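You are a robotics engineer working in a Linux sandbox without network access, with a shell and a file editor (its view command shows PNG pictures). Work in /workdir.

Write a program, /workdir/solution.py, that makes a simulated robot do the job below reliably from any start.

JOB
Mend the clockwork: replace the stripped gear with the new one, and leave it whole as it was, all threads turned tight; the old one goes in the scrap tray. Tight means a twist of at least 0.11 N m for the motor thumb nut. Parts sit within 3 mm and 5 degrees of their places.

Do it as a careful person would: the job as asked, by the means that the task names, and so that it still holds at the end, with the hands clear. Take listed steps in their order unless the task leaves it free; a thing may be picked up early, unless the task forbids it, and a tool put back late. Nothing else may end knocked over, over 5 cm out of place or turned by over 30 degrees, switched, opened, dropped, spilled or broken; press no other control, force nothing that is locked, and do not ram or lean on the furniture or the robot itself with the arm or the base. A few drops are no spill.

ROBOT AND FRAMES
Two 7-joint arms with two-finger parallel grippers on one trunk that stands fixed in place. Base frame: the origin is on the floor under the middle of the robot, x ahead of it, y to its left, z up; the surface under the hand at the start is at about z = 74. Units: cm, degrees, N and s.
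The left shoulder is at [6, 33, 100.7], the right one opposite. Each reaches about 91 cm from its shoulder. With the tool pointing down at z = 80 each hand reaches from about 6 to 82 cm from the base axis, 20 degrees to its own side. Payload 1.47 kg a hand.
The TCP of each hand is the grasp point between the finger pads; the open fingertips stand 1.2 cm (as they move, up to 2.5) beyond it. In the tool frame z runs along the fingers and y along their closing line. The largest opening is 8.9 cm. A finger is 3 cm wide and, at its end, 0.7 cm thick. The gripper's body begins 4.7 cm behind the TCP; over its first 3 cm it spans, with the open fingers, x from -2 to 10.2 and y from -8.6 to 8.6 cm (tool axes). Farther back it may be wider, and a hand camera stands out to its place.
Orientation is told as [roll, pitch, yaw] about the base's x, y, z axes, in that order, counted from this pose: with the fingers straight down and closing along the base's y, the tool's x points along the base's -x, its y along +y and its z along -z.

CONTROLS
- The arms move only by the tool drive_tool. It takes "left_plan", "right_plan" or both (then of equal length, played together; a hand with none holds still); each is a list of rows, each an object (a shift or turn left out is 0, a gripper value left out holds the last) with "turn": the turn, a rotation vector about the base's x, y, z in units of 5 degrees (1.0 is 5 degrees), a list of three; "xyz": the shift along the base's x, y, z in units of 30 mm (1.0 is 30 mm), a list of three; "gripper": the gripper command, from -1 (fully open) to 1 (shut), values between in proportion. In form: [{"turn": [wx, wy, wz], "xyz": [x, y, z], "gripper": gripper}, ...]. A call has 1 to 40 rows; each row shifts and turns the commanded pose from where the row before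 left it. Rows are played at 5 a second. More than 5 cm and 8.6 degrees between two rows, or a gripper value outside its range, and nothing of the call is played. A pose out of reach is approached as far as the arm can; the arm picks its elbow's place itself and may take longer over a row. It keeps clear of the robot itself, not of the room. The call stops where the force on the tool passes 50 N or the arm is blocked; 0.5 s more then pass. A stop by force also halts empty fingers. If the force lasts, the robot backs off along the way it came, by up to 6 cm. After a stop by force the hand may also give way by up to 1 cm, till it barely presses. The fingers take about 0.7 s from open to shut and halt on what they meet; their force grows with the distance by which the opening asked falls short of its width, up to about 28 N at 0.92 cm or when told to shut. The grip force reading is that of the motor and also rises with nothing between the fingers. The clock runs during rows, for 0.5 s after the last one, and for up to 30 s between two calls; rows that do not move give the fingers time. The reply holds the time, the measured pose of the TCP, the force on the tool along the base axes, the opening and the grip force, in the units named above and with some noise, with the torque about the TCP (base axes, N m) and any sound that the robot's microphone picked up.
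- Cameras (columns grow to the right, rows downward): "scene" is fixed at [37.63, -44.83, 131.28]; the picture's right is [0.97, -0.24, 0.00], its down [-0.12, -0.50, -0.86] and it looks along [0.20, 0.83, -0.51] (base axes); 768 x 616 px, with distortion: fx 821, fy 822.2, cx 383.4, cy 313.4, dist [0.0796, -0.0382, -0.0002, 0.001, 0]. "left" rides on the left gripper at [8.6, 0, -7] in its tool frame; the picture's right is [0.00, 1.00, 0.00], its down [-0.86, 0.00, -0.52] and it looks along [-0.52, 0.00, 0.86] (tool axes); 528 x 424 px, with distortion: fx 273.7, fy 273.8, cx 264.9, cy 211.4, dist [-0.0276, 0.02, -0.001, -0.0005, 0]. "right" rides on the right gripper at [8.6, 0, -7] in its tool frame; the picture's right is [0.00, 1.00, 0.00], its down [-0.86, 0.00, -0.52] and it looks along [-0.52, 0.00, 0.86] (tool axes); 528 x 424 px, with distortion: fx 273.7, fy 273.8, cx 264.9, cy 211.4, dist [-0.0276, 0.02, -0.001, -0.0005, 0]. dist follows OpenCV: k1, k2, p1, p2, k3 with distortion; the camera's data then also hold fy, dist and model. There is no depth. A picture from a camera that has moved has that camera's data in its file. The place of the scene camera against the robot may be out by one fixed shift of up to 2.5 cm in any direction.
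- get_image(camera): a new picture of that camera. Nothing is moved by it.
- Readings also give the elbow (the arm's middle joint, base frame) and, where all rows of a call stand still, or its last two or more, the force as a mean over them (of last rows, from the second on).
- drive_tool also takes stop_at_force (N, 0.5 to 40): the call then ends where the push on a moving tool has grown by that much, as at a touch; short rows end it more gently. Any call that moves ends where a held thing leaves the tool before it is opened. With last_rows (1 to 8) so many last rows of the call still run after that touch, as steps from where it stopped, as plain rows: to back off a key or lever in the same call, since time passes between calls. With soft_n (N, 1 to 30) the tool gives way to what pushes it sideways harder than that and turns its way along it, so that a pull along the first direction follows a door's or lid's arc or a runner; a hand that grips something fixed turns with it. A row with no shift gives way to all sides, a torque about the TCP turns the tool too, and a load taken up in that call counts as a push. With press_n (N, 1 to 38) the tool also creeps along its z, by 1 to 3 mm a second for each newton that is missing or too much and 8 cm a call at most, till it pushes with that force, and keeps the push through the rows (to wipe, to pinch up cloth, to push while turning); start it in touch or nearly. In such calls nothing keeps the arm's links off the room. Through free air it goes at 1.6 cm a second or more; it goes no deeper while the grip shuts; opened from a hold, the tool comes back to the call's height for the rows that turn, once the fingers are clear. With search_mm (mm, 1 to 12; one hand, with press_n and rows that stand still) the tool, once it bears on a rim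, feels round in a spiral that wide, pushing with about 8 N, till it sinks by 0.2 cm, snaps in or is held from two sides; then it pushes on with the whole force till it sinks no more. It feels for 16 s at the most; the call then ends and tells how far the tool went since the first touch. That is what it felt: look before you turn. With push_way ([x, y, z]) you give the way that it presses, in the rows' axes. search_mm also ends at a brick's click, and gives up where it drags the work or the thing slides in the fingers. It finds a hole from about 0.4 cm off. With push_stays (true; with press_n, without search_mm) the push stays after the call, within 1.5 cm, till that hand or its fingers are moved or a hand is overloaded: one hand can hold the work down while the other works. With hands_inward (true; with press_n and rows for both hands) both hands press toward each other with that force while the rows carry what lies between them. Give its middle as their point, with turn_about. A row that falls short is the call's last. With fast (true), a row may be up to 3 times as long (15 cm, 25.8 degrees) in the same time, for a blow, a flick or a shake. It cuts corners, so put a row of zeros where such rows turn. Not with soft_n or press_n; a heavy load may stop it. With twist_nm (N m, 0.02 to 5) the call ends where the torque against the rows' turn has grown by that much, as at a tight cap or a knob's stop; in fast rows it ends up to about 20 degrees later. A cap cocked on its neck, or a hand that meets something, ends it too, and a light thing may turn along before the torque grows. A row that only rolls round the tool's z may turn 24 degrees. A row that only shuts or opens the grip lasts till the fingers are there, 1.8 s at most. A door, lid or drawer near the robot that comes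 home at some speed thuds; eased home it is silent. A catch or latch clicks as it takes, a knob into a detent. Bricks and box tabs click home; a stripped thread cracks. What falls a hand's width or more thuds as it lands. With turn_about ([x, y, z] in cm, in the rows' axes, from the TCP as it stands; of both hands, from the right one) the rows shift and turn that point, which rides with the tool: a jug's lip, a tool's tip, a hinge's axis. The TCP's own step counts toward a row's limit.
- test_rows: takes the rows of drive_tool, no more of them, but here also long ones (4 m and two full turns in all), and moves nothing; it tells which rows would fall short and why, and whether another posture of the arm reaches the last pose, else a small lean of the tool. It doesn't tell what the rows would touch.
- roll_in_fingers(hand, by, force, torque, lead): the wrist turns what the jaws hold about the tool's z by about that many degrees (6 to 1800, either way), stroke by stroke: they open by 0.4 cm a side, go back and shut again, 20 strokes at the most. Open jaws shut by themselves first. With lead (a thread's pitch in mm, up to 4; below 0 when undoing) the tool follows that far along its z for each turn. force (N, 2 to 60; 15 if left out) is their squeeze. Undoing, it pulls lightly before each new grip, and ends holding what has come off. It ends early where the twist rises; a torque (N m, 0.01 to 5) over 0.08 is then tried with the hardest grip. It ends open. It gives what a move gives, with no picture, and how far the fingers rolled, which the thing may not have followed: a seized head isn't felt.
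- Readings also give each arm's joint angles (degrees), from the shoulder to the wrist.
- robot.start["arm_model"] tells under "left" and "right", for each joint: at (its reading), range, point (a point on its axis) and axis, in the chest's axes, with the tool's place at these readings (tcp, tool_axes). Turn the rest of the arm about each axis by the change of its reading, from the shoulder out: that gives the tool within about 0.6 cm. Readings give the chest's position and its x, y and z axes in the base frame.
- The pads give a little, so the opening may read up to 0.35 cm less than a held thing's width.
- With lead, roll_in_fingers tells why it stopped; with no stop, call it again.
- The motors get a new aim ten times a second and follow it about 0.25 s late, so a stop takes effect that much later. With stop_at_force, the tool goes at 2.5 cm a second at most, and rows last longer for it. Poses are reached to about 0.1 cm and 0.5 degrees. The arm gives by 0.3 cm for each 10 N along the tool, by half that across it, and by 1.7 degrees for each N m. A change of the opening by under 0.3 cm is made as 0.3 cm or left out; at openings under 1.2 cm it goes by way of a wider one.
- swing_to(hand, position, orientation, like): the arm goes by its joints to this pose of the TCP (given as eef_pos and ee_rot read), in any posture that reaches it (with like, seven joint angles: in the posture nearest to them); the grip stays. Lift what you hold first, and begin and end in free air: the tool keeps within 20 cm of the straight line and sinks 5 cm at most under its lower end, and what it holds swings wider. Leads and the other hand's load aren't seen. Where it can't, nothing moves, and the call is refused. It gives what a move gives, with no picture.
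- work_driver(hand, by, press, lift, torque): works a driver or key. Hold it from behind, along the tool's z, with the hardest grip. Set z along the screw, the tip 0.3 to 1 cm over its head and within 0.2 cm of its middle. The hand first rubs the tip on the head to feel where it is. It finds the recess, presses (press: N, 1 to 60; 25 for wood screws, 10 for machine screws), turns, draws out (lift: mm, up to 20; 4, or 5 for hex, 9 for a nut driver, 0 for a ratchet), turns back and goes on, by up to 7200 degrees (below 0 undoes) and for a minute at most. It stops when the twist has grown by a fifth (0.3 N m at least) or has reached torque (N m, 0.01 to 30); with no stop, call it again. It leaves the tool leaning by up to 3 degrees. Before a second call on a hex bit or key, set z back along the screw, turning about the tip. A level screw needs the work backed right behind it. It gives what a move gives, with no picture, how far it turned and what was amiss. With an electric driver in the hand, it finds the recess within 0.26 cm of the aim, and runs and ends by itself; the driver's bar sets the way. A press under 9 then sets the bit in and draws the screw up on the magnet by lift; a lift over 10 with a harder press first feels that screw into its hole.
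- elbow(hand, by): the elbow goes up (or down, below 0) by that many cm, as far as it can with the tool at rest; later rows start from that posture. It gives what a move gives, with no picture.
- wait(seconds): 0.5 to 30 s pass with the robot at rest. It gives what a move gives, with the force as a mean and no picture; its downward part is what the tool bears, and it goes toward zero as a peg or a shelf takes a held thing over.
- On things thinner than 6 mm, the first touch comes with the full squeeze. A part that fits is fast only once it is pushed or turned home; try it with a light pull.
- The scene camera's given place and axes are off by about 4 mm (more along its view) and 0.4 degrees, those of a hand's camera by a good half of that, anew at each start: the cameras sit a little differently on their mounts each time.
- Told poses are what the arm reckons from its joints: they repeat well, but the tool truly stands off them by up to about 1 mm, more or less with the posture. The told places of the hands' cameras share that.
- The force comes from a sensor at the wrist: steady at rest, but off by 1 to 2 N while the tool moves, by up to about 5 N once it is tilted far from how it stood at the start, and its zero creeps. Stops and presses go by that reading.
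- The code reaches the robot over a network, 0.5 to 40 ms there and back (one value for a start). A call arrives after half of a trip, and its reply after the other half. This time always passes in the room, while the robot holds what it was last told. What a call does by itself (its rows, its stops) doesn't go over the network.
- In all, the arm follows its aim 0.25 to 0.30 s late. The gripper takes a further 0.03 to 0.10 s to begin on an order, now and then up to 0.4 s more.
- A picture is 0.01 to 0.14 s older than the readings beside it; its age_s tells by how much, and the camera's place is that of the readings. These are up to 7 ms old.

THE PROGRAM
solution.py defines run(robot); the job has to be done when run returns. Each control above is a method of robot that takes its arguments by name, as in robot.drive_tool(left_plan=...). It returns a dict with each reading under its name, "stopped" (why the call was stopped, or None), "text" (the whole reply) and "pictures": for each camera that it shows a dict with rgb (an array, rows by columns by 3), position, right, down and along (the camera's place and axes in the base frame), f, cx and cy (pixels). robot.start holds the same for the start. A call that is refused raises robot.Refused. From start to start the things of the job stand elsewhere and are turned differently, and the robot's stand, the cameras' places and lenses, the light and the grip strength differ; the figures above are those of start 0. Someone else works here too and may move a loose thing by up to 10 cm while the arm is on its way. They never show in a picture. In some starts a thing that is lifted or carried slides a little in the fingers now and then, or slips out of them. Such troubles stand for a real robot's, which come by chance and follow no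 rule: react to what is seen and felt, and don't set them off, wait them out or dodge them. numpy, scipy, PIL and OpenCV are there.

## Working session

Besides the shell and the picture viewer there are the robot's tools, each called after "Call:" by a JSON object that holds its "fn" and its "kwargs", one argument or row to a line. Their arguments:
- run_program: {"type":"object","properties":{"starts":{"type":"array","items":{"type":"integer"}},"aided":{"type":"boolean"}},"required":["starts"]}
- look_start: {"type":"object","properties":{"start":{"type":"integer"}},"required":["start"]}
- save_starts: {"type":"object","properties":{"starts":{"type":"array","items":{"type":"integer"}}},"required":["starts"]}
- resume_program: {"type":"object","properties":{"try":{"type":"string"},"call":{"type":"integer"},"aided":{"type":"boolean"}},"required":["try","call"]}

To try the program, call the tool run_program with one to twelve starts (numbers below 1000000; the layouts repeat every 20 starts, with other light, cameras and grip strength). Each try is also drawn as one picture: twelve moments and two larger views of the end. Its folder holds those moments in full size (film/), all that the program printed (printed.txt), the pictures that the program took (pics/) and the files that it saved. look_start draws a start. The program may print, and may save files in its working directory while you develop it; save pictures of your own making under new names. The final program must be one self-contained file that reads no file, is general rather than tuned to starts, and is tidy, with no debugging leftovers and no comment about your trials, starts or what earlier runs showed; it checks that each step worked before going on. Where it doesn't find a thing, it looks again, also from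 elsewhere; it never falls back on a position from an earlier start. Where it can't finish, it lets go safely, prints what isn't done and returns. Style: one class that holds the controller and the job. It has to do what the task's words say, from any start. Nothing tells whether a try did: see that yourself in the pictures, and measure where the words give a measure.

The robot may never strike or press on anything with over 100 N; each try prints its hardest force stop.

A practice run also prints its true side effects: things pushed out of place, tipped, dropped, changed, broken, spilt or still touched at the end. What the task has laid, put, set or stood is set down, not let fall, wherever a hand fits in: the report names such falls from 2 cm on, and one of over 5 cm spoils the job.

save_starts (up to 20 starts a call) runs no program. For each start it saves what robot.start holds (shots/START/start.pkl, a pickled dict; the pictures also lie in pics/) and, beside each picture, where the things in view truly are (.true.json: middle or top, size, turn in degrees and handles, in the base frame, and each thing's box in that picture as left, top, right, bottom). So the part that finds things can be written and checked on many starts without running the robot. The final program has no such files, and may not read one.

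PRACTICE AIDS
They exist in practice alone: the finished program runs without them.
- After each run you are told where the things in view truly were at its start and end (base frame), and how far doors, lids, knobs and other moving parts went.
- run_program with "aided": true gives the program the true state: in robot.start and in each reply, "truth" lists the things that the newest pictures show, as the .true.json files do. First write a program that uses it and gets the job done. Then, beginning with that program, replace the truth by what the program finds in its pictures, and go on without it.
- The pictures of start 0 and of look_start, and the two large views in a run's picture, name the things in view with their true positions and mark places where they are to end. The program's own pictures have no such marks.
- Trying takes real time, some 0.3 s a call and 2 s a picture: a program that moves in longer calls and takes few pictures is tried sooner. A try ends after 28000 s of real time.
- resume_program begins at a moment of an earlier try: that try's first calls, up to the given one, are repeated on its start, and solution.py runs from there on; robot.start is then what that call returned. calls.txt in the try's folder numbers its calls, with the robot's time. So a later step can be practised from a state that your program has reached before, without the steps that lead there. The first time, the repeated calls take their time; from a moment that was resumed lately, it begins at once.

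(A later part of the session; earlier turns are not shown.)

View /workdir/v/a.png

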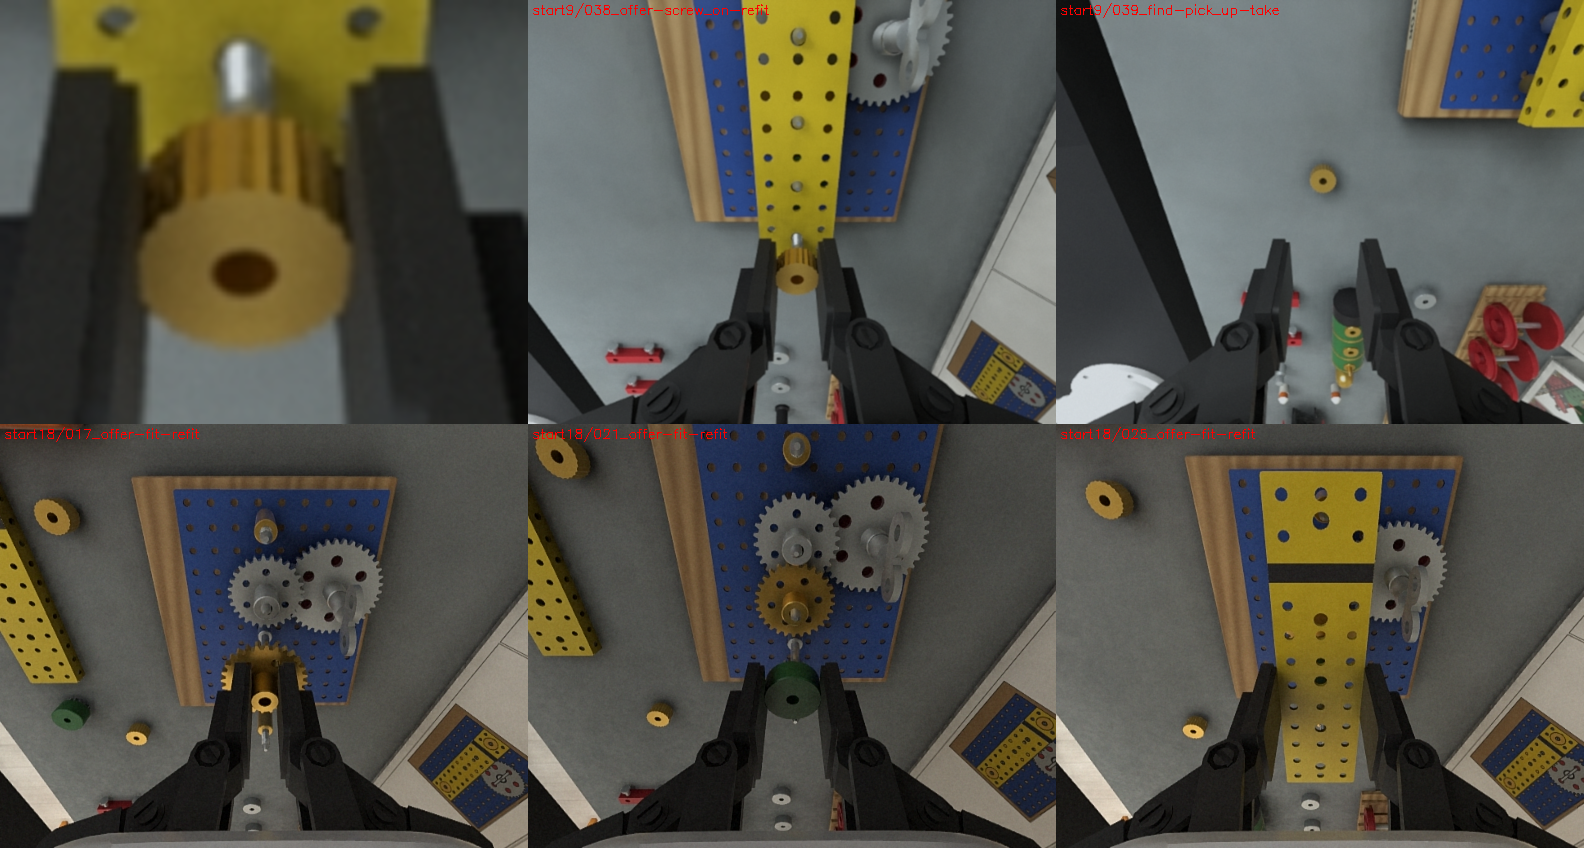

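```bash
cd /workdir && ls && wc -l core.py dev/tail.py && sed -n 1,420p core.py
```

```text
core.py
dev
ex1.py
ex2.py
ex3.py
ex4.py
ex5.py
kin.py
lib.py
mont.py
mounts.pkl
ortho.py
pics
pm.py
proto.py
runs
shots
solution.py
start0
t1.py
t2.py
t3.py
t4.py
v
vis.py
  913 core.py
   26 dev/tail.py
  939 total
"""Mends the clockwork motor: the stripped gear is swapped for the new one.

The left arm does the work and its camera finds and measures everything. Lengths are in cm, angles
in degrees. A pose is (x, y, yaw). The motor's own frame has y along the cover, toward its stripe.
"""
from collections import namedtuple

import cv2
import numpy as np
from scipy.optimize import least_squares
from scipy.spatial.transform import Rotation

TABLE = 74.0
TRAVEL = TABLE + 12.5           # height of the TCP at which a held part clears the motor
SURVEY = TABLE + 28.0
SHOULDER = np.array([6.0, 33.0])
UPRIGHT_REACH = 69.0            # from the shoulder; farther out the tool has to lean
WRIST = 24.7                    # from the TCP to the wrist's centre
FULL_GAP = 8.9
UP = np.array([0.0, 0.0, 1.0])
LEVEL = np.zeros(3)
WORK_YAW = -90.0                # the camera on the motor's +y side, the jaws across the cover
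RIGHT_PARK = np.array([32.0, -28.0, TABLE + 31])
STILL = {'xyz': [0, 0, 0]}

# Hue range and saturation range of each material, after white balance.
COLOURS = {
    'blue': (205, 245, 0.35, 1.0), 'yellow': (44, 60, 0.55, 1.0), 'brass': (35, 44, 0.42, 1.0),
    'wood': (25, 36, 0.3, 0.53), 'orange': (10, 23, 0.55, 1.0), 'brown': (21, 34, 0.42, 0.8),
    'green': (100, 150, 0.2, 1.0),
}
# Weights of red, green and blue under which a hole in that material stands out best.
HOLE_CONTRAST = {'blue': (-1, 0, 1), 'yellow': (1, 0, -1), 'brass': (1, 0, -1), 'brown': (1, 0, 0),
                 'green': (0, 1, 0)}

# half: half sizes; bulk, top, grasp: heights of the widest portion, the top and the TCP over the foot;
# width, opening: the jaws' gap on it and round it; seat: y and foot height on the motor.
Part = namedtuple('Part', 'name colour half bulk top bore grasp width opening seat')
NUT_A = Part('first thumb nut', 'brass', (0.95,), 0.95, 1.3, 0.27, 2.8, 1.87, 3.0, (-6.2, 6.1))
NUT_B = NUT_A._replace(name='second thumb nut', seat=(6.2, 6.1))
COVER = Part('cover', 'yellow', (1.9, 7.62), 0.9, 1.0, 0.2, 2.65, 3.81, 5.0, (0.0, 5.05))
GOVERNOR = Part('governor', 'green', (1.3,), 1.25, 1.7, 0.21, 3.3, 2.6, 3.8, (-3.3, 4.2))
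NEW_GEAR = Part('new gear', 'brass', (1.9,), 1.0, 2.2, 0.21, 3.7, 1.29, 2.6, (-0.4, 3.7))
OLD_GEAR = NEW_GEAR._replace(name='stripped gear', colour='brown')
TRAY = Part('scrap tray', 'orange', (5.0, 4.25), 1.5, 2.2, 0, 0, 0, 0, None)
NUTS = (NUT_A, NUT_B)

COVER_GRIP = -1.2               # y of the grip on the cover, clear of the winder
TRAY_FLOOR = 0.4
PLATE_HEIGHT = 1.87
PIN_HEIGHT = 7.4                # the studs' tips
AXLE_HEIGHT = 6.55
PLATE_HOLES = np.array([[1.0 + 1.27 * i, 1.27 * j, 0] for i in range(-4, 5) for j in np.arange(-5.5, 6)])
COVER_HOLES = np.array([[1.27 * i, 1.27 * j, 0] for i in (-1, 0, 1) for j in np.arange(-5.5, 6)
                        if j != 3.5 and (i or j in (5.5, 1.5, 0.5, -1.5, -3.5, -5.5))])

THREAD_LENGTH = 0.5
STROKE = 216                    # one turn of the wrist on a nut
STROKE_LEAD = 0.08 * STROKE / 360
TIGHT, TIGHT_ENOUGH = 0.18, 0.13    # N m

# Where the TCP goes to look: for the motor (x, y), and from the motor on (x, y, yaw).
OVERLOOKS = ((45, 18), (45, -2), (58, 22), (32, 24))
CALIBRATION_POSES = ((3, 5, -90), (-4, -6, -90), (-2, 0, -180), (3, -5, -270), (-4, 6, -270))
LOOKOUTS = ((-7, 17, -270), (-7, -2, -270), (-7, -6, -90), (-18, 10, -315), (0, 20, -240), (-16, -10, -60),
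            (0, -12, -120), (-7, 14, -90))

CELL = 0.5                      # the map of the free table top
MAP_CENTRE, MAP_HALF = np.array([50.0, 20.0, TABLE]), 50.0


def jaws(gap):
    """The row that sets the jaws to a gap."""
    return {'gripper': 1 - 2 * gap / FULL_GAP}


def shares(mask):
    """Equal weights over a mask that sum to one."""
    return np.float32(mask) / max(mask.sum(), 1)


def spin(yaw):
    """Matrix of a turn about the vertical."""
    return Rotation.from_euler('z', yaw, degrees=True).as_matrix()


def attitude(yaw, tilt):
    return Rotation.from_rotvec(tilt, degrees=True) * Rotation.from_euler('z', yaw, degrees=True)


def wrap(angle, period=360):
    return (angle + period / 2) % period - period / 2


def bearing(place):
    """The direction from the shoulder to a place."""
    return float(np.degrees(np.arctan2(place[1] - SHOULDER[1], place[0] - SHOULDER[0])))


def point(pose, height, x=0.0, y=0.0):
    """The point (x, y) of a pose's own frame at the given height."""
    return np.array([pose[0], pose[1], height]) + spin(pose[2]) @ [x, y, 0]


def grid(half_x, half_y, step):
    xs, ys = (np.arange(-round(h / step), round(h / step) + 1) * step for h in (half_x, half_y))
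    x, y = np.meshgrid(xs, ys, indexing='ij')
    return np.stack([x, y, 0 * x], -1)


def outside(points, half):
    """How far points lie outside a disc or a rectangle about the origin."""
    if len(half) == 1:
        return np.hypot(points[..., 0], points[..., 1]) - half[0]
    return (np.abs(points[..., :2]) - half).max(-1)


class Mender:
    """The arm's controller, the vision and the job."""

    class Setback(Exception):
        """A step went wrong and may be tried again."""

    def __init__(self, robot):
        self.robot = robot
        self.state = robot.start
        self.aim = self.measured_aim(-90)   # commanded position, yaw and tilt of the tool
        self.lean = LEVEL                   # the tilt that moves are to end with
        self.mount = np.zeros(6)            # correction of the camera's told place and axes
        self.motor = None
        self.held = None
        self.grip_spot = None               # the held part's top in the hand's frame
        self.places = {}                    # last known poses of the things off the motor
        self.cells = MAP_CENTRE + grid(MAP_HALF, MAP_HALF, CELL)
        self.free = np.zeros(self.cells.shape[:2], bool)

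    def note(self, *words):
        pass

    # ---------------------------------------------------------------- the arm

    @property
    def position(self):
        return np.array(self.state['left_eef_pos'], float)

    @property
    def rotation(self):
        return Rotation.from_euler('xyz', self.state['left_ee_rot'], degrees=True)

    @property
    def force(self):
        return np.array(self.state['left_ft_force'], float)

    @property
    def twist(self):
        return self.state['left_ft_torque'][2]

    @property
    def gap(self):
        return self.state['left_finger_gap']

    @property
    def yaw(self):
        return self.aim[3]

    def measured_aim(self, near_yaw):
        _, _, z, w = self.rotation.as_quat()
        yaw = near_yaw + wrap(np.degrees(2 * np.arctan2(z, w)) - near_yaw)
        return np.r_[self.position, yaw, (self.rotation * attitude(yaw, LEVEL).inv()).as_rotvec(degrees=True)]

    def drive(self, rows, aim, **guard):
        """Plays rows that end at the aim; returns whether the guard stopped them."""
        self.state = self.robot.drive_tool(left_plan=rows, **guard)
        stopped = self.state['stopped']
        self.aim = self.measured_aim((self.yaw + aim[3]) / 2) if stopped else aim
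        if self.held and self.gap < self.held.width - 0.4:
            part, self.held = self.held, None
            self.places[part] = np.r_[self.position[:2], self.yaw - WORK_YAW]
            raise self.Setback(f'the {part.name} slipped out of the fingers')
        if stopped and not guard:
            raise self.Setback(f'the arm was {stopped}')
        return bool(stopped)

    def move(self, goal, yaw=None, gap=None, step=4.0, **guard):
        """Goes straight to the goal; returns whether the guard stopped it."""
        way = np.r_[goal, self.yaw if yaw is None else yaw, self.lean] - self.aim
        count = int(np.ceil(max(np.linalg.norm(way[:3]) / step, (abs(way[3]) + np.linalg.norm(way[4:])) / 8, 1)))
        aims = self.aim + np.linspace(0, 1, count + 1)[:, None] * way
        for first in range(0, count, 39):
            leg = aims[first:first + 40]
            turns = [(attitude(b[3], b[4:]) * attitude(a[3], a[4:]).inv()).as_rotvec(degrees=True)
                     for a, b in zip(leg, leg[1:])]
            rows = [{'xyz': list(way[:3] / count / 3), 'turn': list(turn / 5)} for turn in turns]
            if gap is not None:
                rows[0].update(jaws(gap))
            if self.drive(rows + [STILL], leg[-1].copy(), **guard):
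                return True
        if np.linalg.norm(self.force) < 1.5:
            self.aim[:3] += 0.3 * (self.position - self.aim[:3])
        return False

    def roll(self, angle, rate=24, before=(), after=(), **guard):
        """Turns the upright tool about its own axis, between other rows that leave it in place."""
        count = max(int(np.ceil(abs(angle) / rate)), 1)
        rows = [*before, *[{'turn': [0, 0, angle / count / 5]}] * count, *after]
        return self.drive(rows, np.r_[self.aim[:3], self.yaw + angle, spin(angle) @ self.aim[4:]], **guard)

    def set_jaws(self, gap):
        self.drive([jaws(gap)], self.aim)

    def lift(self, height, step=4.0, **guard):
        return self.move(np.r_[self.aim[:2], height], step=step, **guard)

    def lower(self, goal, force, step=0.1):
        """Feels its way down to the goal; returns how far short of it something was met."""
        met = np.inf
        while self.move(goal, step=step, stop_at_force=force):
            met, earlier = self.position[2], met
            if met > earlier - 0.1 or met < goal[2] + 0.25:
                return met - goal[2]
        return 0.0

    def swing(self, goal, yaw):
        """Goes by the joints into a posture with the elbow over the line from shoulder to hand."""
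        like = [-bearing(goal), 0, 0, 120, 0, 60, float(np.clip(yaw + 180 - bearing(goal), -170, 170))]
        try:
            self.state = self.robot.swing_to(
                hand='left', position=list(goal), like=like,
                orientation=list(attitude(yaw, self.lean).as_euler('xyz', degrees=True)))
        except self.robot.Refused as refusal:
            self.note('refused', refusal)
            return
        self.aim = self.measured_aim(yaw)

    def travel(self, goal, yaw, gap=None):
        """Goes over the top of everything to a goal at least as high, leaning if it is far."""
        if self.aim[2] < TRAVEL - 0.2:
            self.lift(TRAVEL)
        way = goal[:2] - SHOULDER
        lean = np.degrees(np.arcsin(np.clip((np.linalg.norm(way) - UPRIGHT_REACH) / WRIST, 0, 0.5)))
        self.lean = lean * np.array([way[1], -way[0], 0]) / np.linalg.norm(way)
        if abs(yaw - self.yaw) > 100 and not self.held and np.linalg.norm(self.aim[:2] - self.motor[:2]) < 8:
            self.roll(yaw - self.yaw)
        self.move(goal, yaw, gap)
        if self.state['left_elbow'][1] > max(SHOULDER[1], goal[1]) + 2:
            self.swing(goal, yaw)
            self.move(goal, yaw)

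    def park_right_arm(self):
        way = RIGHT_PARK - self.state['right_eef_pos']
        count = int(np.linalg.norm(way) / 4.5) + 1
        self.state = self.robot.drive_tool(right_plan=[{'xyz': list(way / count / 3)}] * count)

    # ------------------------------------------------------------- the camera

    def look(self, overwrite=True):
        """Takes a picture, and updates the map of the table with it."""
        view = self.develop(self.robot.get_image(camera='left')['pictures']['left'])
        if self.mount.any():
            self.map_table(view, overwrite and not self.held)
        return view

    @staticmethod
    def develop(picture):
        """Balances a picture's colours on its grey things."""
        rgb = cv2.GaussianBlur(np.asarray(picture['rgb'], np.float32), (0, 0), 0.7) + 1
        samples = rgb[::4, ::4].reshape(-1, 3)
        samples = samples[(samples.min(1) > 25) & (samples.max(1) < 235)]
        gain = np.ones(3, np.float32)
        for limit in (0.3, 0.15, 0.08):
            grey = samples[np.ptp(samples * gain, axis=1) < limit * (samples * gain).max(1)]
            if len(grey) > 100:
                gain = 1 / np.median(grey / grey.mean(1, keepdims=True), axis=0)
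        axes = Rotation.from_matrix([picture['right'], picture['down'], picture['along']]).as_matrix()
        return dict(picture, rgb=rgb * gain, hsv=cv2.cvtColor(rgb * gain, cv2.COLOR_RGB2HSV), axes=axes)

    def camera(self, view, mount=None):
        """The camera's true place and axes (as rows)."""
        mount = self.mount if mount is None else mount
        return (view['position'] + mount[:3] @ view['axes'],
                Rotation.from_rotvec(mount[3:], degrees=True).as_matrix().T @ view['axes'])

    def pixels(self, view, points):
        place, axes = self.camera(view)
        local = (points - place) @ axes.T
        x, y = np.moveaxis(local[..., :2] / np.maximum(local[..., 2:], 1e-3), -1, 0)
        k1, k2, p1, p2, k3 = view['dist']
        r = np.minimum(x * x + y * y, 4)
        scale = 1 + r * (k1 + r * (k2 + r * k3))
        column = view['cx'] + view['f'] * (x * scale + 2 * p1 * x * y + p2 * (r + 2 * x * x))
        row = view['cy'] + view['fy'] * (y * scale + p1 * (r + 2 * y * y) + 2 * p2 * x * y)
        return np.clip(np.stack([column, row], -1), -5000, 5000).astype(np.float32)

    def sample(self, view, image, points):
        """The image's values at a sheet of points in the room."""
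        return cv2.remap(np.float32(image), self.pixels(view, points), None, cv2.INTER_LINEAR)

    @staticmethod
    def colour(view, name):
        hue_low, hue_high, low, high = COLOURS[name]
        hue, saturation, value = np.moveaxis(view['hsv'], 2, 0)
        return np.float32((hue > hue_low) & (hue < hue_high) & (saturation > low) & (saturation < high) & (value > 18))

    def match(self, view, layers, centre, radius, size, angles=(0,), allowed=None):
        """Best fit of (image, pattern) layers on a level plane near the centre: its score and pose."""
        step = 0.1 if size < 4 else 0.2
        own, spots = grid(size, size, step), centre + grid(radius, radius, step)
        sheet = centre + grid(radius + size, radius + size, step)
        images = [self.sample(view, image, sheet) for image, _ in layers]
        bias = -0.003 * np.linalg.norm(spots - centre, axis=2) - (0 if allowed is None else 9 * ~allowed(spots))
        best = -np.inf, None
        for angle in angles:
            turned = own @ spin(angle)
            score = bias + sum(cv2.matchTemplate(image, np.float32(pattern(turned)), cv2.TM_CCORR)
                               for image, (_, pattern) in zip(images, layers))
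            at = np.unravel_index(score.argmax(), score.shape)
            if score[at] > best[0]:
                best = score[at], np.r_[spots[at][:2], angle]
        return best

    def holes(self, view, colour, origin, yaw, holes, radius, reach):
        """Finds holes near their expected places; returns those found and their rays in the camera's axes."""
        step = 0.04
        own = grid(*(np.abs(holes[:, :2]).max(0) + reach + 0.7), step)
        sheet = origin + own @ spin(yaw).T
        image = self.sample(view, view['rgb'] @ HOLE_CONTRAST[colour], sheet)
        distance = np.linalg.norm(grid(radius + 0.3, radius + 0.3, step), axis=2)
        disc, rim = distance <= radius, np.abs(distance - radius - 0.21) < 0.07
        around = np.maximum(cv2.filter2D(image, -1, shares(rim)), 8)
        depth = 1 - cv2.filter2D(image, -1, shares(disc)) / around
        peaks = (depth > 0.3) & (depth == cv2.dilate(depth, np.ones((7, 7))))
        peaks &= cv2.erode(image, np.uint8(rim)) > 0.5 * around
        place, axes = self.camera(view)
        found, rays, span = [], [], round(reach / step)
        for hole in holes:
            i, j = np.round((hole[:2] - own[0, 0, :2]) / step).astype(int) - span
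            window = (depth * peaks)[i:i + 2 * span + 1, j:j + 2 * span + 1]
            if window.any():
                i, j = np.array([i, j]) + np.unravel_index(window.argmax(), window.shape)
                shift = [step * (a - c) / min(a - 2 * b + c, -1e-6)
                         for a, b, c in (depth[i - 2:i + 3:2, j], depth[i, j - 2:j + 3:2])]
                ray = axes @ (sheet[i, j] + spin(yaw)[:, :2] @ shift - place)
                found.append(hole)
                rays.append(ray / ray[2])
        return np.reshape(found, (-1, 3)), np.reshape(rays, (-1, 3))

    def misses(self, view, points, rays, mount=None):
        """How far points lie beside their rays."""
        place, axes = self.camera(view, mount)
        local = (points - place) @ axes.T
        return (local - rays * local[:, 2:])[:, :2]

    def fit_holes(self, view, colour, holes, origin, yaw, loose=False):
        """Pose of a perforated sheet as (x, y, z, yaw, two tilts), level at its height unless loose."""
        fit = np.r_[origin, yaw, 0, 0]
        stiffness = np.array([0, 0, 1, 0, 0.2, 0.2]) * (0.01 if loose else 10)
        for reach in (0.48, 0.2):
            found, rays = self.holes(view, colour, fit[:3], fit[3], holes, 0.2, reach)
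            if len(found) < 8:
                return None

            def errors(x, start=fit):
                points = x[:3] + attitude(x[3], np.r_[x[4:], 0]).apply(found)
                return np.r_[self.misses(view, points, rays).ravel(), (x - start) * stiffness]
            solution = least_squares(errors, fit, loss='soft_l1', f_scale=0.03)
            fit = solution.x
        return fit if np.median(np.abs(solution.fun)) < 0.06 else None

    def bore(self, view, part, top, reach):
        """The middle of a round part's top, taken to lie at the height of the guess."""
        _, rays = self.holes(view, part.colour, top, 0, np.zeros((1, 3)), part.bore, reach)
        if len(rays) == 0:
            return None
        place, axes = self.camera(view)
        way = rays[0] @ axes
        return place + way * (top[2] - place[2]) / way[2]

    def spot_motor(self, view, near, radius, angles):
        """The motor's pose from its blue plate in the wooden frame, or None."""
        def frame(points):
            plate = outside(points - [1, 0, 0], (5.72, 7.62)) < 0
            return shares(plate) - shares(~plate & (outside(points, (6.9, 8.2)) < 0))
        evidence = self.colour(view, 'blue') - self.colour(view, 'wood')
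        return self.match(view, [(evidence, frame)], np.r_[near[:2], TABLE + PLATE_HEIGHT], radius, 11, angles)

    def measure_motor(self, view):
        """Updates the motor's pose from the holes of its plate; returns whether they were seen."""
        for radius, turn in ((1, 6), (12, 42)):
            score, pose = self.spot_motor(view, self.motor, radius, self.motor[2] + np.arange(-turn, turn + 1, 3))
            if score > 0.3 and np.abs(pose - self.motor).max(initial=0, where=[True, True, False]) < radius - 0.1:
                fit = self.fit_holes(view, 'blue', PLATE_HOLES, point(pose, TABLE + PLATE_HEIGHT), pose[2])
                if fit is not None:
                    self.motor = fit[[0, 1, 3]]
                    return True
        return False

    def spot(self, view, part, near, radius, foot=TABLE, shunned=()):
        """Rough pose of a part by its colour and outline, or None."""
        def body(points):
            stripe = (np.abs(points[..., 1] - 4.45) < 0.35) & (part == COVER)
            inside = outside(points, part.half) < 0
            return shares(inside & ~stripe) - 0.2 * shares(inside & stripe) - 0.6 * rim(points)

        def rim(points):
            return shares(np.abs(outside(points, part.half) - 0.85) < 0.35)

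        def allowed(spots):
            return np.all([np.linalg.norm(spots[..., :2] - other[:2], axis=2) > 2 for other in shunned], axis=0)
        layers = [(self.colour(view, part.colour), body)]
        if foot == TABLE:
            layers = [(layers[0][0] * ~self.motor_mask(view), body), (0.5 * view['table'] - 0.5, rim)]
        angles = {COVER: range(-180, 180, 4), TRAY: range(-90, 90, 6)}.get(part, (0,))
        size = np.ceil(np.linalg.norm(part.half) + 1.3)
        score, pose = self.match(view, layers, np.r_[near[:2], foot + part.bulk], radius, size, angles,
                                 allowed if shunned else None)
        self.note('spot', part.name, round(score, 2), pose.round(2))
        return pose if score > 0.5 else None

    def measure(self, view, part, pose):
        """Exact pose of a thing that stands on the table about at the pose, or None."""
```

```bash
cd /workdir && sed -n 420,913p core.py; cat dev/tail.py
```

```text
        """Exact pose of a thing that stands on the table about at the pose, or None."""
        top = point(pose, TABLE + part.top)
        if part == COVER:
            fit = self.fit_holes(view, part.colour, COVER_HOLES, top, pose[2])
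            return None if fit is None else fit[[0, 1, 3]]
        if part in (TRAY, OLD_GEAR):
            return pose
        top = self.bore(view, part, top, 0.4)
        return None if top is None else np.r_[top[:2], 0]

    # ------------------------------------------------- the map of the table top

    def motor_mask(self, view):
        """The pixels that the motor may cover."""
        mask = np.zeros(view['rgb'].shape[:2], np.uint8)
        for xs, half, heights in (((-7, 7), 8.2, (0, 2)), ((-2, 2), 7.7, (2, PIN_HEIGHT))):
            corners = np.array([point(self.motor, TABLE + z, x, y) for x in xs for y in (-half, half) for z in heights])
            cv2.fillConvexPoly(mask, cv2.convexHull(np.int32(self.pixels(view, corners))), 1)
        return mask > 0

    def hand_mask(self, view):
        """The pixels that the fingers, and what they hold, may cover."""
        rows, columns = np.indices(view['rgb'].shape[:2])
        aside, below = np.abs(columns - view['cx']) / view['f'], (rows - view['cy']) / view['f'] - 0.06
        inner = 0.04 * self.gap
        fingers = (below > 0) & (aside < inner + 0.1 + 1.3 * below) & ((aside > inner - 0.045) | bool(self.held))
        return fingers | (below > 0.6)

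    def map_table(self, view, overwrite):
        """Marks as free the smooth grey that joins the table already known."""
        _, saturation, value = np.moveaxis(view['hsv'], 2, 0)
        slope = np.hypot(*np.gradient(cv2.GaussianBlur(np.log(value), (0, 0), 1.2)))
        hand = self.hand_mask(view)
        smooth = (cv2.blur(saturation, (3, 3)) < 0.17) & (slope < 0.025) & ~hand
        count, regions = cv2.connectedComponents(np.uint8(smooth), connectivity=4)
        pixels = self.pixels(view, self.cells)
        under = cv2.remap(np.float32(regions), pixels, None, cv2.INTER_NEAREST).astype(int)
        votes, sizes = (np.bincount(labels, minlength=count) for labels in (under[self.free], under.ravel()))
        votes[0] = 0
        chosen = (votes > 0.5 * votes.max()) | (votes > 0.5 * sizes + 20)
        view['table'] = cv2.dilate(np.uint8(chosen[regions]), np.ones((5, 5))) * np.float32(saturation < 0.25)
        if overwrite:
            steep = np.linalg.norm(self.cells - view['position'], axis=2) < 1.25 * (view['position'][2] - TABLE)
            self.free &= ~(steep & (self.sample(view, ~hand & ~self.motor_mask(view), self.cells) > 0.99))
        self.free |= self.sample(view, view['table'], self.cells) > 0.5

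    def beyond(self, pose, half):
        """How far each cell of the map lies outside an outline at the pose."""
        return outside((self.cells - point(pose, TABLE)) @ spin(pose[2]), half)

    def relief(self, part):
        """Rough heights of what stands on the table but the part; a wide unknown thing counts as tall."""
        unknown = ~self.free
        known = [(self.motor, (7, 8.2), 2.0), (np.r_[point(self.motor, 0, 2)[:2], self.motor[2]], (4, 7.7), 8.3)]
        known += [(pose, other.half, other.top * (other != part)) for other, pose in self.places.items()]
        heights = np.zeros(unknown.shape, np.float32)
        for pose, half, height in known:
            distance = self.beyond(pose, half)
            unknown &= distance > 1.2
            heights = np.maximum(heights, height * (distance < 0.3))
        depth = CELL * cv2.distanceTransform(np.uint8(unknown), cv2.DIST_L2, 3)
        heights = np.maximum(heights, np.minimum(unknown * (1 + 4 * depth), 25))
        return cv2.dilate(np.float32(heights), cv2.getStructuringElement(cv2.MORPH_ELLIPSE, (7, 7)))

    @staticmethod
    def crowding(relief, part, spots, yaw):
        """How much the hand, down at a part with its TCP over each of the spots, would run into things."""
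        jaw = part.opening / 2
        shape = [(x, side * y, z) for side in (-1, 1) for x in (-1.5, 0, 1.5)
                 for y, z in ((0, -2.5), (jaw + 0.7, -2.5), (jaw + 1.5, 0), (jaw + 3, 2.5), (jaw + 5, 4.7))]
        shape += [(x, y, 4.7) for x in (-10.2, -7.5, -5) for y in (-2.5, 0, 2.5)]
        if part == COVER:
            shape += [(x - COVER_GRIP, y, -part.grasp) for x in np.linspace(-7.6, 7.6, 9) for y in (-1.9, 1.9)]
        shape = np.array(shape) @ spin(yaw).T
        cells = np.round((spots[:, None, :2] + shape[:, :2] - MAP_CENTRE[:2] + MAP_HALF) / CELL).astype(int)
        cells = np.clip(cells, 0, len(relief) - 1)
        return np.maximum(relief[cells[..., 0], cells[..., 1]] - part.grasp - shape[:, 2], 0).sum(1)

    def roomy_yaw(self, part, pose):
        """The yaw at which the hand has most room to take a thing at the pose."""
        middle = bearing(pose) - 180
        yaws = pose[2] + WORK_YAW + np.arange(-540, 540, 180 if part == COVER else 15)
        yaws = yaws[np.abs(yaws - middle) < 160]
        relief = self.relief(part)
        return min(yaws, key=lambda yaw: self.crowding(relief, part, self.grasp_point(part, pose)[None], yaw)[0]
                   + 0.002 * abs(yaw - self.work_yaw()))

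    def parking_place(self, part, shunned=()):
        """A free place on the table for a part, if possible in front of the motor."""
        wish = point(self.motor, TABLE, -12, 2 * part.seat[0])
        spots = np.round(wish) + grid(30, 30, 1).reshape(-1, 3)
        reach = np.linalg.norm(spots[:, :2] - SHOULDER, axis=1)
        spots = spots[(reach > 25) & (reach < UPRIGHT_REACH - 3)]
        cost = 20 * self.crowding(self.relief(part), part, spots, self.work_yaw()) + np.linalg.norm(spots - wish, axis=1)
        for other in shunned:
            cost += 100 * (np.linalg.norm(spots - other, axis=1) < 6)
        return spots[cost.argmin()]

    # ---------------------------------------------------------- finding things

    def work_yaw(self):
        """The yaw at which the jaws close across the motor's row of axles."""
        return wrap(self.motor[2] + WORK_YAW + 130, 180) - 130

    @staticmethod
    def grasp_point(part, pose, foot=TABLE):
        return point(pose, foot + part.grasp, 0, COVER_GRIP * (part == COVER))

    def seat(self, part):
        """The part's pose on the motor and the height of its foot."""
        return np.r_[point(self.motor, 0, 0, part.seat[0])[:2], self.motor[2]], TABLE + part.seat[1]

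    def find_motor(self):
        for x, y in OVERLOOKS:
            goal = np.array([x, y, SURVEY])
            self.swing(goal, WORK_YAW)
            self.move(goal, WORK_YAW)
            view = self.look()
            score, pose = self.spot_motor(view, goal, 30, range(-180, 180, 6))
            self.note('motor', round(score, 2), pose)
            if score > 0.6:
                self.motor = pose
                return view
        raise self.Setback('the motor was not found')

    def calibrate(self):
        """Looks at the motor from all round, and works out how the camera sits on the hand."""
        views, sightings = [], []
        for x, y, yaw in CALIBRATION_POSES:
            self.travel(self.motor_point(x, y, TRAVEL + 2), yaw)
            views.append(self.look())
            if self.measure_motor(views[-1]):
                for colour, holes, height in (('blue', PLATE_HOLES, PLATE_HEIGHT),
                                              ('yellow', COVER_HOLES, COVER.seat[1] + COVER.top)):
                    found, rays = self.holes(views[-1], colour, point(self.motor, TABLE + height), self.motor[2],
                                             holes, 0.2, 0.35)
                    sightings.append((views[-1], found + (TABLE + height) * UP, rays))

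        def errors(x):
            misses = [self.misses(view, point(x[6:], 0) + found @ spin(x[8]).T, rays, x[:6]).ravel()
                      for view, found, rays in sightings]
            return np.concatenate(misses + [0.8 * x[:6]])
        if len(sightings) < 2 * len(CALIBRATION_POSES) - 2:
            raise self.Setback('the motor was not seen from all sides')
        solution = least_squares(errors, np.r_[np.zeros(6), self.motor], loss='soft_l1', f_scale=0.1)
        self.note('calibration', solution.x.round(3), np.std(solution.fun).round(3))
        if np.std(solution.fun) > 0.08:
            raise self.Setback('the views of the motor disagree')
        self.mount, self.motor = solution.x[:6], solution.x[6:]
        return views

    def motor_point(self, x, y, height):
        """A point beside the motor, by the base's axes."""
        return np.array([self.motor[0] + x, self.motor[1] + y, height])

    def survey(self):
        """Finds the motor, calibrates the camera, maps the table and spots the tray and the new gear."""
        views = [self.find_motor()] + self.calibrate()
        self.free = np.abs(self.beyond(self.motor, (7, 8.2)) - 2) < 0.6
        for view in views[::-1]:
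            self.map_table(view, overwrite=False)
        for x, y, yaw in LOOKOUTS[:2]:
            self.travel(self.motor_point(x, y, SURVEY), yaw)
            views.append(self.look(overwrite=False))
        for part in (TRAY, NEW_GEAR):
            for view in views[::-1]:
                pose = self.spot(view, part, self.motor, 40)
                if pose is not None:
                    self.places[part] = pose
                    break

    def find(self, part):
        """Hovers over a thing on the table and returns its exact pose; searches if it is not where it was."""
        shunned = []
        for lookout in (None, *LOOKOUTS):
            pose = self.places.get(part)
            if lookout is not None:
                self.travel(self.motor_point(*lookout[:2], SURVEY), lookout[2])
                pose = self.spot(self.look(overwrite=False), part, self.motor, 40, shunned=shunned)
            for _ in range(4):
                if pose is None:
                    break
                self.places[part] = pose
                carried = self.held or part
                yaw = self.roomy_yaw(carried, pose)
                self.travel(np.r_[self.grasp_point(part, pose)[:2], TRAVEL], yaw, None if self.held else part.opening)
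                view = self.look()
                seen = self.spot(view, part, pose, 14, shunned=shunned)
                exact = None if seen is None else self.measure(view, part, seen)
                if seen is not None and np.linalg.norm(seen[:2] - pose[:2]) < 2.5:
                    if exact is not None:
                        self.places[part] = exact
                        return exact
                    shunned.append(seen)
                    break
                pose = seen if exact is None else exact
        raise self.Setback(f'the {part.name} was not found')

    def approach(self, part, yaw=None, gap=None):
        """Hovers over a part's seat with the motor freshly measured; returns the picture."""
        for _ in range(4):
            goal = np.r_[self.grasp_point(part, self.seat(part)[0])[:2], TRAVEL]
            self.travel(goal, self.work_yaw() if yaw is None else yaw, gap)
            view = self.look()
            if not self.measure_motor(view):
                self.motor = self.spot_motor(self.find_motor(), self.motor, 2, self.motor[2] + np.arange(-6, 7, 2))[1]
            elif np.linalg.norm(self.grasp_point(part, self.seat(part)[0])[:2] - goal[:2]) < 1:
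                return view
        raise self.Setback('the motor could not be measured')

    def seated(self, view, part):
        """Whether the picture shows the part in its seat."""
        pose, foot = self.seat(part)
        top = point(pose, foot + part.top)
        if part == COVER:
            fit = self.fit_holes(view, part.colour, COVER_HOLES, top, pose[2], loose=True)
            self.note('cover fit', None if fit is None else (fit - np.r_[top, pose[2], 0, 0]).round(2))
            return fit is not None and np.all(np.abs(fit - np.r_[top, pose[2], 0, 0]) < [0.2, 0.2, 0.2, 2, 1.5, 1.5])
        seen = self.spot(view, part, pose, 1, foot)
        return seen is not None and np.linalg.norm(seen[:2] - pose[:2]) < 0.35

    def in_hand(self, view):
        """The held part's pose and the height of its foot, or None if it does not sit as it was gripped."""
        part, yaw = self.held, self.yaw + self.grip_spot[3]
        top = self.position + spin(self.yaw) @ self.grip_spot[:3]
        if part == COVER:
            fit = self.fit_holes(view, part.colour, COVER_HOLES, top, yaw, loose=True)
            self.note('in hand', None if fit is None else (fit - np.r_[top, yaw, 0, 0]).round(2))
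            if fit is None or np.abs(fit[4:]).max() > 1.5 or abs(fit[2] - top[2]) > 0.25:
                return None
            return fit[[0, 1, 3]], fit[2] - part.top
        seen = self.bore(view, part, top, 0.3)
        self.note('in hand', None if seen is None else (seen - top).round(2))
        if seen is None or np.linalg.norm(seen - top) > 0.13:
            return None
        return np.r_[seen[:2], self.motor[2]], top[2] - part.top

    # ---------------------------------------------------------- handling parts

    def grasp(self, part, pose, foot):
        """Comes down round a part and shuts the jaws on it."""
        goal = self.grasp_point(part, pose, foot)
        self.move(np.r_[goal[:2], min(self.aim[2], foot + part.top + 3.4)], gap=part.opening)
        if self.lower(goal, 6, step=0.25) > 0.2:
            raise self.Setback(f'the fingers met something on their way to the {part.name}')
        self.close_on(part)
        spot = (point(pose, foot + part.top) - self.position) @ spin(self.yaw)
        self.grip_spot = np.array([spot[0], 0, spot[2], 90 if wrap(pose[2] - self.yaw) > 0 else -90])

    def close_on(self, part):
        self.set_jaws(0)
        if abs(self.gap - part.width) > 0.25:
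            raise self.Setback(f'the jaws shut to {self.gap} cm on the {part.name}')
        self.held = part
        self.places.pop(part, None)

    def let_go(self):
        """Opens the jaws and draws back; returns the part that they held."""
        part, self.held = self.held, None
        self.set_jaws(part.opening)
        self.lift(self.aim[2] + 2, step=1)
        self.lift(TRAVEL)
        return part

    def lift_off(self, part):
        """Draws a part straight up off its axle or studs."""
        if not self.seated(self.approach(part, gap=part.opening), part):
            raise self.Setback(f'the {part.name} is not seen in its seat')
        pose, foot = self.seat(part)
        self.grasp(part, pose, foot)
        clear = TABLE + (PIN_HEIGHT if part == COVER else AXLE_HEIGHT) + part.grasp + 0.4
        self.draw_up(clear)

    def draw_up(self, height):
        """Lifts the held part slowly, and puts it back if it drags the motor along."""
        start, rest = self.aim[2], self.force[2]
        for goal in (start + 0.3, start + 0.8, height):
            self.lift(max(goal, self.aim[2]), step=0.3)
            if rest - self.force[2] > 2.0:
                self.lift(start, step=0.3)
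                return False
        return True

    def stroke_yaws(self):
        """The yaws between which the wrist works a nut, the lower one first."""
        middle = bearing(self.aim) - 180
        return middle - STROKE / 2, middle + STROKE / 2

    def regrip(self, yaw, height):
        """Lets go of a nut on its thread and takes it again at another yaw."""
        nut, self.held = self.held, None
        rise = {'xyz': [0, 0, (height - self.aim[2]) / 3]}
        self.aim[2] = height
        self.roll(yaw - self.yaw, before=[jaws(nut.width + 0.75)], after=[rise, STILL])
        self.close_on(nut)

    def unscrew(self, nut):
        """Turns a nut off its stud and lifts it."""
        self.travel(np.r_[self.seat(nut)[0][:2], TRAVEL], self.yaw)
        low, high = self.stroke_yaws()
        if not self.seated(self.approach(nut, low, nut.opening), nut):
            raise self.Setback(f'the {nut.name} is not seen on its stud')
        pose, foot = self.seat(nut)
        self.grasp(nut, pose, foot)
        for stroke in range(1, 19):
            self.roll(high - low)
            height = foot + nut.grasp + min(stroke * STROKE_LEAD, THREAD_LENGTH)
            if stroke * STROKE_LEAD > THREAD_LENGTH and self.draw_up(TABLE + PIN_HEIGHT + nut.grasp + 0.4):
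                return
            self.regrip(low, height)
        self.let_go()
        raise self.Setback(f'the {nut.name} does not come off')

    def pick_up(self, part):
        """Takes a part from the table with the tool upright; one out of reach is first brought nearer."""
        for _ in range(2):
            pose = self.find(part)
            self.move(np.r_[self.grasp_point(part, pose)[:2], TRAVEL], self.roomy_yaw(part, pose))
            self.grasp(part, pose, TABLE)
            self.lift(self.aim[2] + 1.5, step=0.5)
            if np.linalg.norm(self.lean) < 0.5:
                return
            self.lay_down(keep_lean=True)
        raise self.Setback(f'the {part.name} stays out of reach')

    def set_down(self, spot, floor):
        """Lowers the held part at a spot till it stands on the floor; returns whether it does."""
        height = floor + self.held.grasp
        self.move(np.r_[spot[:2], height + 1.3])
        short = self.lower(np.r_[spot[:2], height - 0.4], 3)
        self.note('set down', round(short, 2))
        return 0 < short < 1.3

    def lay_down(self, keep_lean=False):
        """Stands the held part on a free place of the table."""
        part, lean, tried = self.held, self.lean, []
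        for _ in range(4):
            spot = self.parking_place(part, tried)
            yaw = self.yaw if keep_lean else self.work_yaw()
            self.lift(TRAVEL)
            self.lean = lean if keep_lean else LEVEL
            self.move(np.r_[spot[:2], TRAVEL], yaw)
            if self.set_down(spot, TABLE):
                top = self.position + spin(yaw) @ self.grip_spot[:3]
                self.places[part] = np.r_[top[:2], wrap(yaw + self.grip_spot[3])]
                self.let_go()
                return
            tried.append(spot)
        raise self.Setback(f'no place was found for the {part.name}')

    def scrap(self):
        """Stands the held gear in the tray."""
        tray = self.find(TRAY)
        if not self.set_down(tray, TABLE + TRAY_FLOOR):
            raise self.Setback('the floor of the tray was not felt')
        self.let_go()

    def offer(self):
        """Lowers the held part over its axle or studs; returns how far short of its seat it stays."""
        part = self.held
        yaw = self.work_yaw()
        if part == COVER:
            yaw = wrap(self.motor[2] - self.grip_spot[3] + 200) - 200
        self.approach(part, yaw)
        tips = TABLE + (AXLE_HEIGHT if part in (GOVERNOR, NEW_GEAR) else PIN_HEIGHT)
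        hover = tips + part.grasp + 0.5
        self.move(np.r_[self.grasp_point(part, self.seat(part)[0])[:2], hover], yaw)
        view = self.look()
        found = self.in_hand(view)
        if found is None:
            self.lay_down()
            raise self.Setback(f'the {part.name} has shifted in the fingers')
        if not self.measure_motor(view):
            raise self.Setback('the motor could not be measured')
        (pose, foot), (seat, seat_foot) = found, self.seat(part)
        turn = wrap(seat[2] - pose[2])
        goal = point(seat, seat_foot) + spin(turn) @ (self.position - point(pose, foot))
        self.move(np.r_[goal[:2], hover - 0.3], self.yaw + turn)
        self.note('offer', part.name, goal.round(2), (self.position - goal).round(2), round(turn, 2))
        depth = THREAD_LENGTH - 0.1 if part in NUTS else -0.15
        short = self.lower(goal + depth * UP, 4)
        self.note('short', round(short, 2), self.force)
        return self.position[2] - goal[2]

    def fit(self):
        """Puts the held part into its seat and lets go of it."""
        part = self.held
        if self.offer() > 0.2:
            self.lift(TRAVEL, step=0.5)
            raise self.Setback(f'the {part.name} does not go into its seat')
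        self.let_go()
        view = self.look()
        if not (self.measure_motor(view) and self.seated(view, part)):
            raise self.Setback(f'the {part.name} is not seen in its seat')

    def run_down(self):
        """Turns the held nut down its thread till it bears on the cover."""
        nut = self.held
        low, high = self.stroke_yaws()
        seated_height = self.seat(nut)[1] + nut.grasp
        turned = 0
        while turned < 10 * 360:
            start = self.yaw
            rate = 24 if turned < 5 * 360 else 12
            stopped = self.roll(low - start, rate, twist_nm=0.09)
            turned += start - self.yaw
            if stopped:
                twists = [self.twist]
                for _ in range(2):
                    self.roll(-4)
                    twists.append(self.twist)
                self.note('stop at', round(turned), twists)
                if max(twists) > 0.07:
                    return turned
            if self.yaw < low + 15:
                self.regrip(high, seated_height + max(THREAD_LENGTH - turned / STROKE * STROKE_LEAD, 0))
        raise self.Setback(f'the {nut.name} does not take its thread')

    def tighten(self):
        """Turns the held nut on in small steps till it is tight."""
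        nut, most, motor_yaw = self.held, 0.0, self.motor[2]
        self.regrip(self.stroke_yaws()[1], self.seat(nut)[1] + nut.grasp)
        for step in range(1, 55):
            self.roll(-4)
            most = max(most, self.twist)
            if most >= TIGHT:
                break
            if step % 6 == 0 and self.measure_motor(self.look()) and abs(self.motor[2] - motor_yaw) > 5:
                break
        self.note('tight', most, step)
        self.let_go()
        if most < TIGHT_ENOUGH:
            raise self.Setback(f'the {nut.name} took only {most} N m')

    def screw_on(self):
        """Sets the held nut on its stud and turns it tight."""
        nut = self.held
        if self.offer() > THREAD_LENGTH + 0.25:
            self.lift(TRAVEL, step=0.5)
            raise self.Setback(f'the {nut.name} does not go over its stud')
        self.run_down()
        self.tighten()

    # ------------------------------------------------------------------ the job

    def take(self, part, from_motor):
        if self.held == part:
            return
        if from_motor and part not in self.places:
            self.unscrew(part) if part in NUTS else self.lift_off(part)
        else:
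            self.pick_up(part)

    def remove(self, part):
        self.take(part, from_motor=True)
        self.scrap() if part == OLD_GEAR else self.lay_down()

    def refit(self, part):
        self.take(part, from_motor=False)
        self.screw_on() if part in NUTS else self.fit()

    def back_off(self):
        """Brings the hand up out of the work after a setback."""
        if not self.held and self.gap < 2.6:
            self.set_jaws(2.6)
        self.lift(max(TRAVEL, self.aim[2]), step=1)

    def attempt(self, step, *arguments):
        for tries_left in range(4, -1, -1):
            try:
                return step(*arguments)
            except self.Setback as setback:
                print(setback)
                self.note('SETBACK', setback)
                if not tries_left:
                    raise
                self.back_off()

    def run(self):
        self.park_right_arm()
        try:
            self.attempt(self.survey)
            for part in (*NUTS, COVER, GOVERNOR, OLD_GEAR):
                self.attempt(self.remove, part)
            for part in (NEW_GEAR, GOVERNOR, COVER, *NUTS):
                self.attempt(self.refit, part)
            print('done')
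        except self.Setback as setback:
            print('not done:', setback)
        self.lift(TRAVEL + 8)


def run(robot):
    Mender(robot).run()


import pickle as _pk, traceback as _tb, inspect as _in
class _Proxy:
    def __init__(s, r): s.r = r; s.start = r.start; s.Refused = r.Refused; s.n = 0; s.k = 0; s.f = open('log.txt', 'w', buffering=1); s.m = None
    def who(s): return '/'.join([f.function for f in _in.stack(0)[2:9] if f.function not in ('drive', 'look', 'attempt', 'run', 'call', '<module>')][:3])
    def __getattr__(s, name):
        def call(**k):
            o = getattr(s.r, name)(**k); s.k += 1
            if name == 'get_image':
                s.n += 1; m = s.m
                d = dict(o, state={a: b for a, b in m.state.items() if a not in ('pictures', 'truth')}, mount=m.mount, motor=m.motor, held=m.held and m.held.name, aim=m.aim.copy(), free=np.packbits(m.free), places={p.name: v for p, v in m.places.items()})
                _pk.dump(d, open('%03d_%s.pkl' % (s.n, s.who().replace('/', '-')), 'wb'))
                print('#%d PIC %d %s' % (s.k, s.n, s.who()), file=s.f)
            else:
                print('#%d %s %.1f' % (s.k, s.who(), o['clock']), o['left_eef_pos'], o['left_ee_rot'], 'F', o['left_ft_force'], 'T', o['left_ft_torque'][2], 'g', o['left_finger_gap'], o['left_finger_force'], 'el', round(o['left_elbow'][1]), 'j7', round(o['left_joint angles'][6]), (o['stopped'] or '')[:170], o.get('heard', ''), file=s.f)
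            return o
        return call
class _Dev(Mender):
    def note(s, *w): print('   >', *w, file=s.robot.f)
def run(robot):
    np.set_printoptions(precision=3, suppress=True, linewidth=200)
    p = _Proxy(robot); m = p.m = _Dev(p)
    try: MAIN(m)
    except Exception: _tb.print_exc(file=p.f); print(_tb.format_exc()[-600:])
def MAIN(m): m.run()
```

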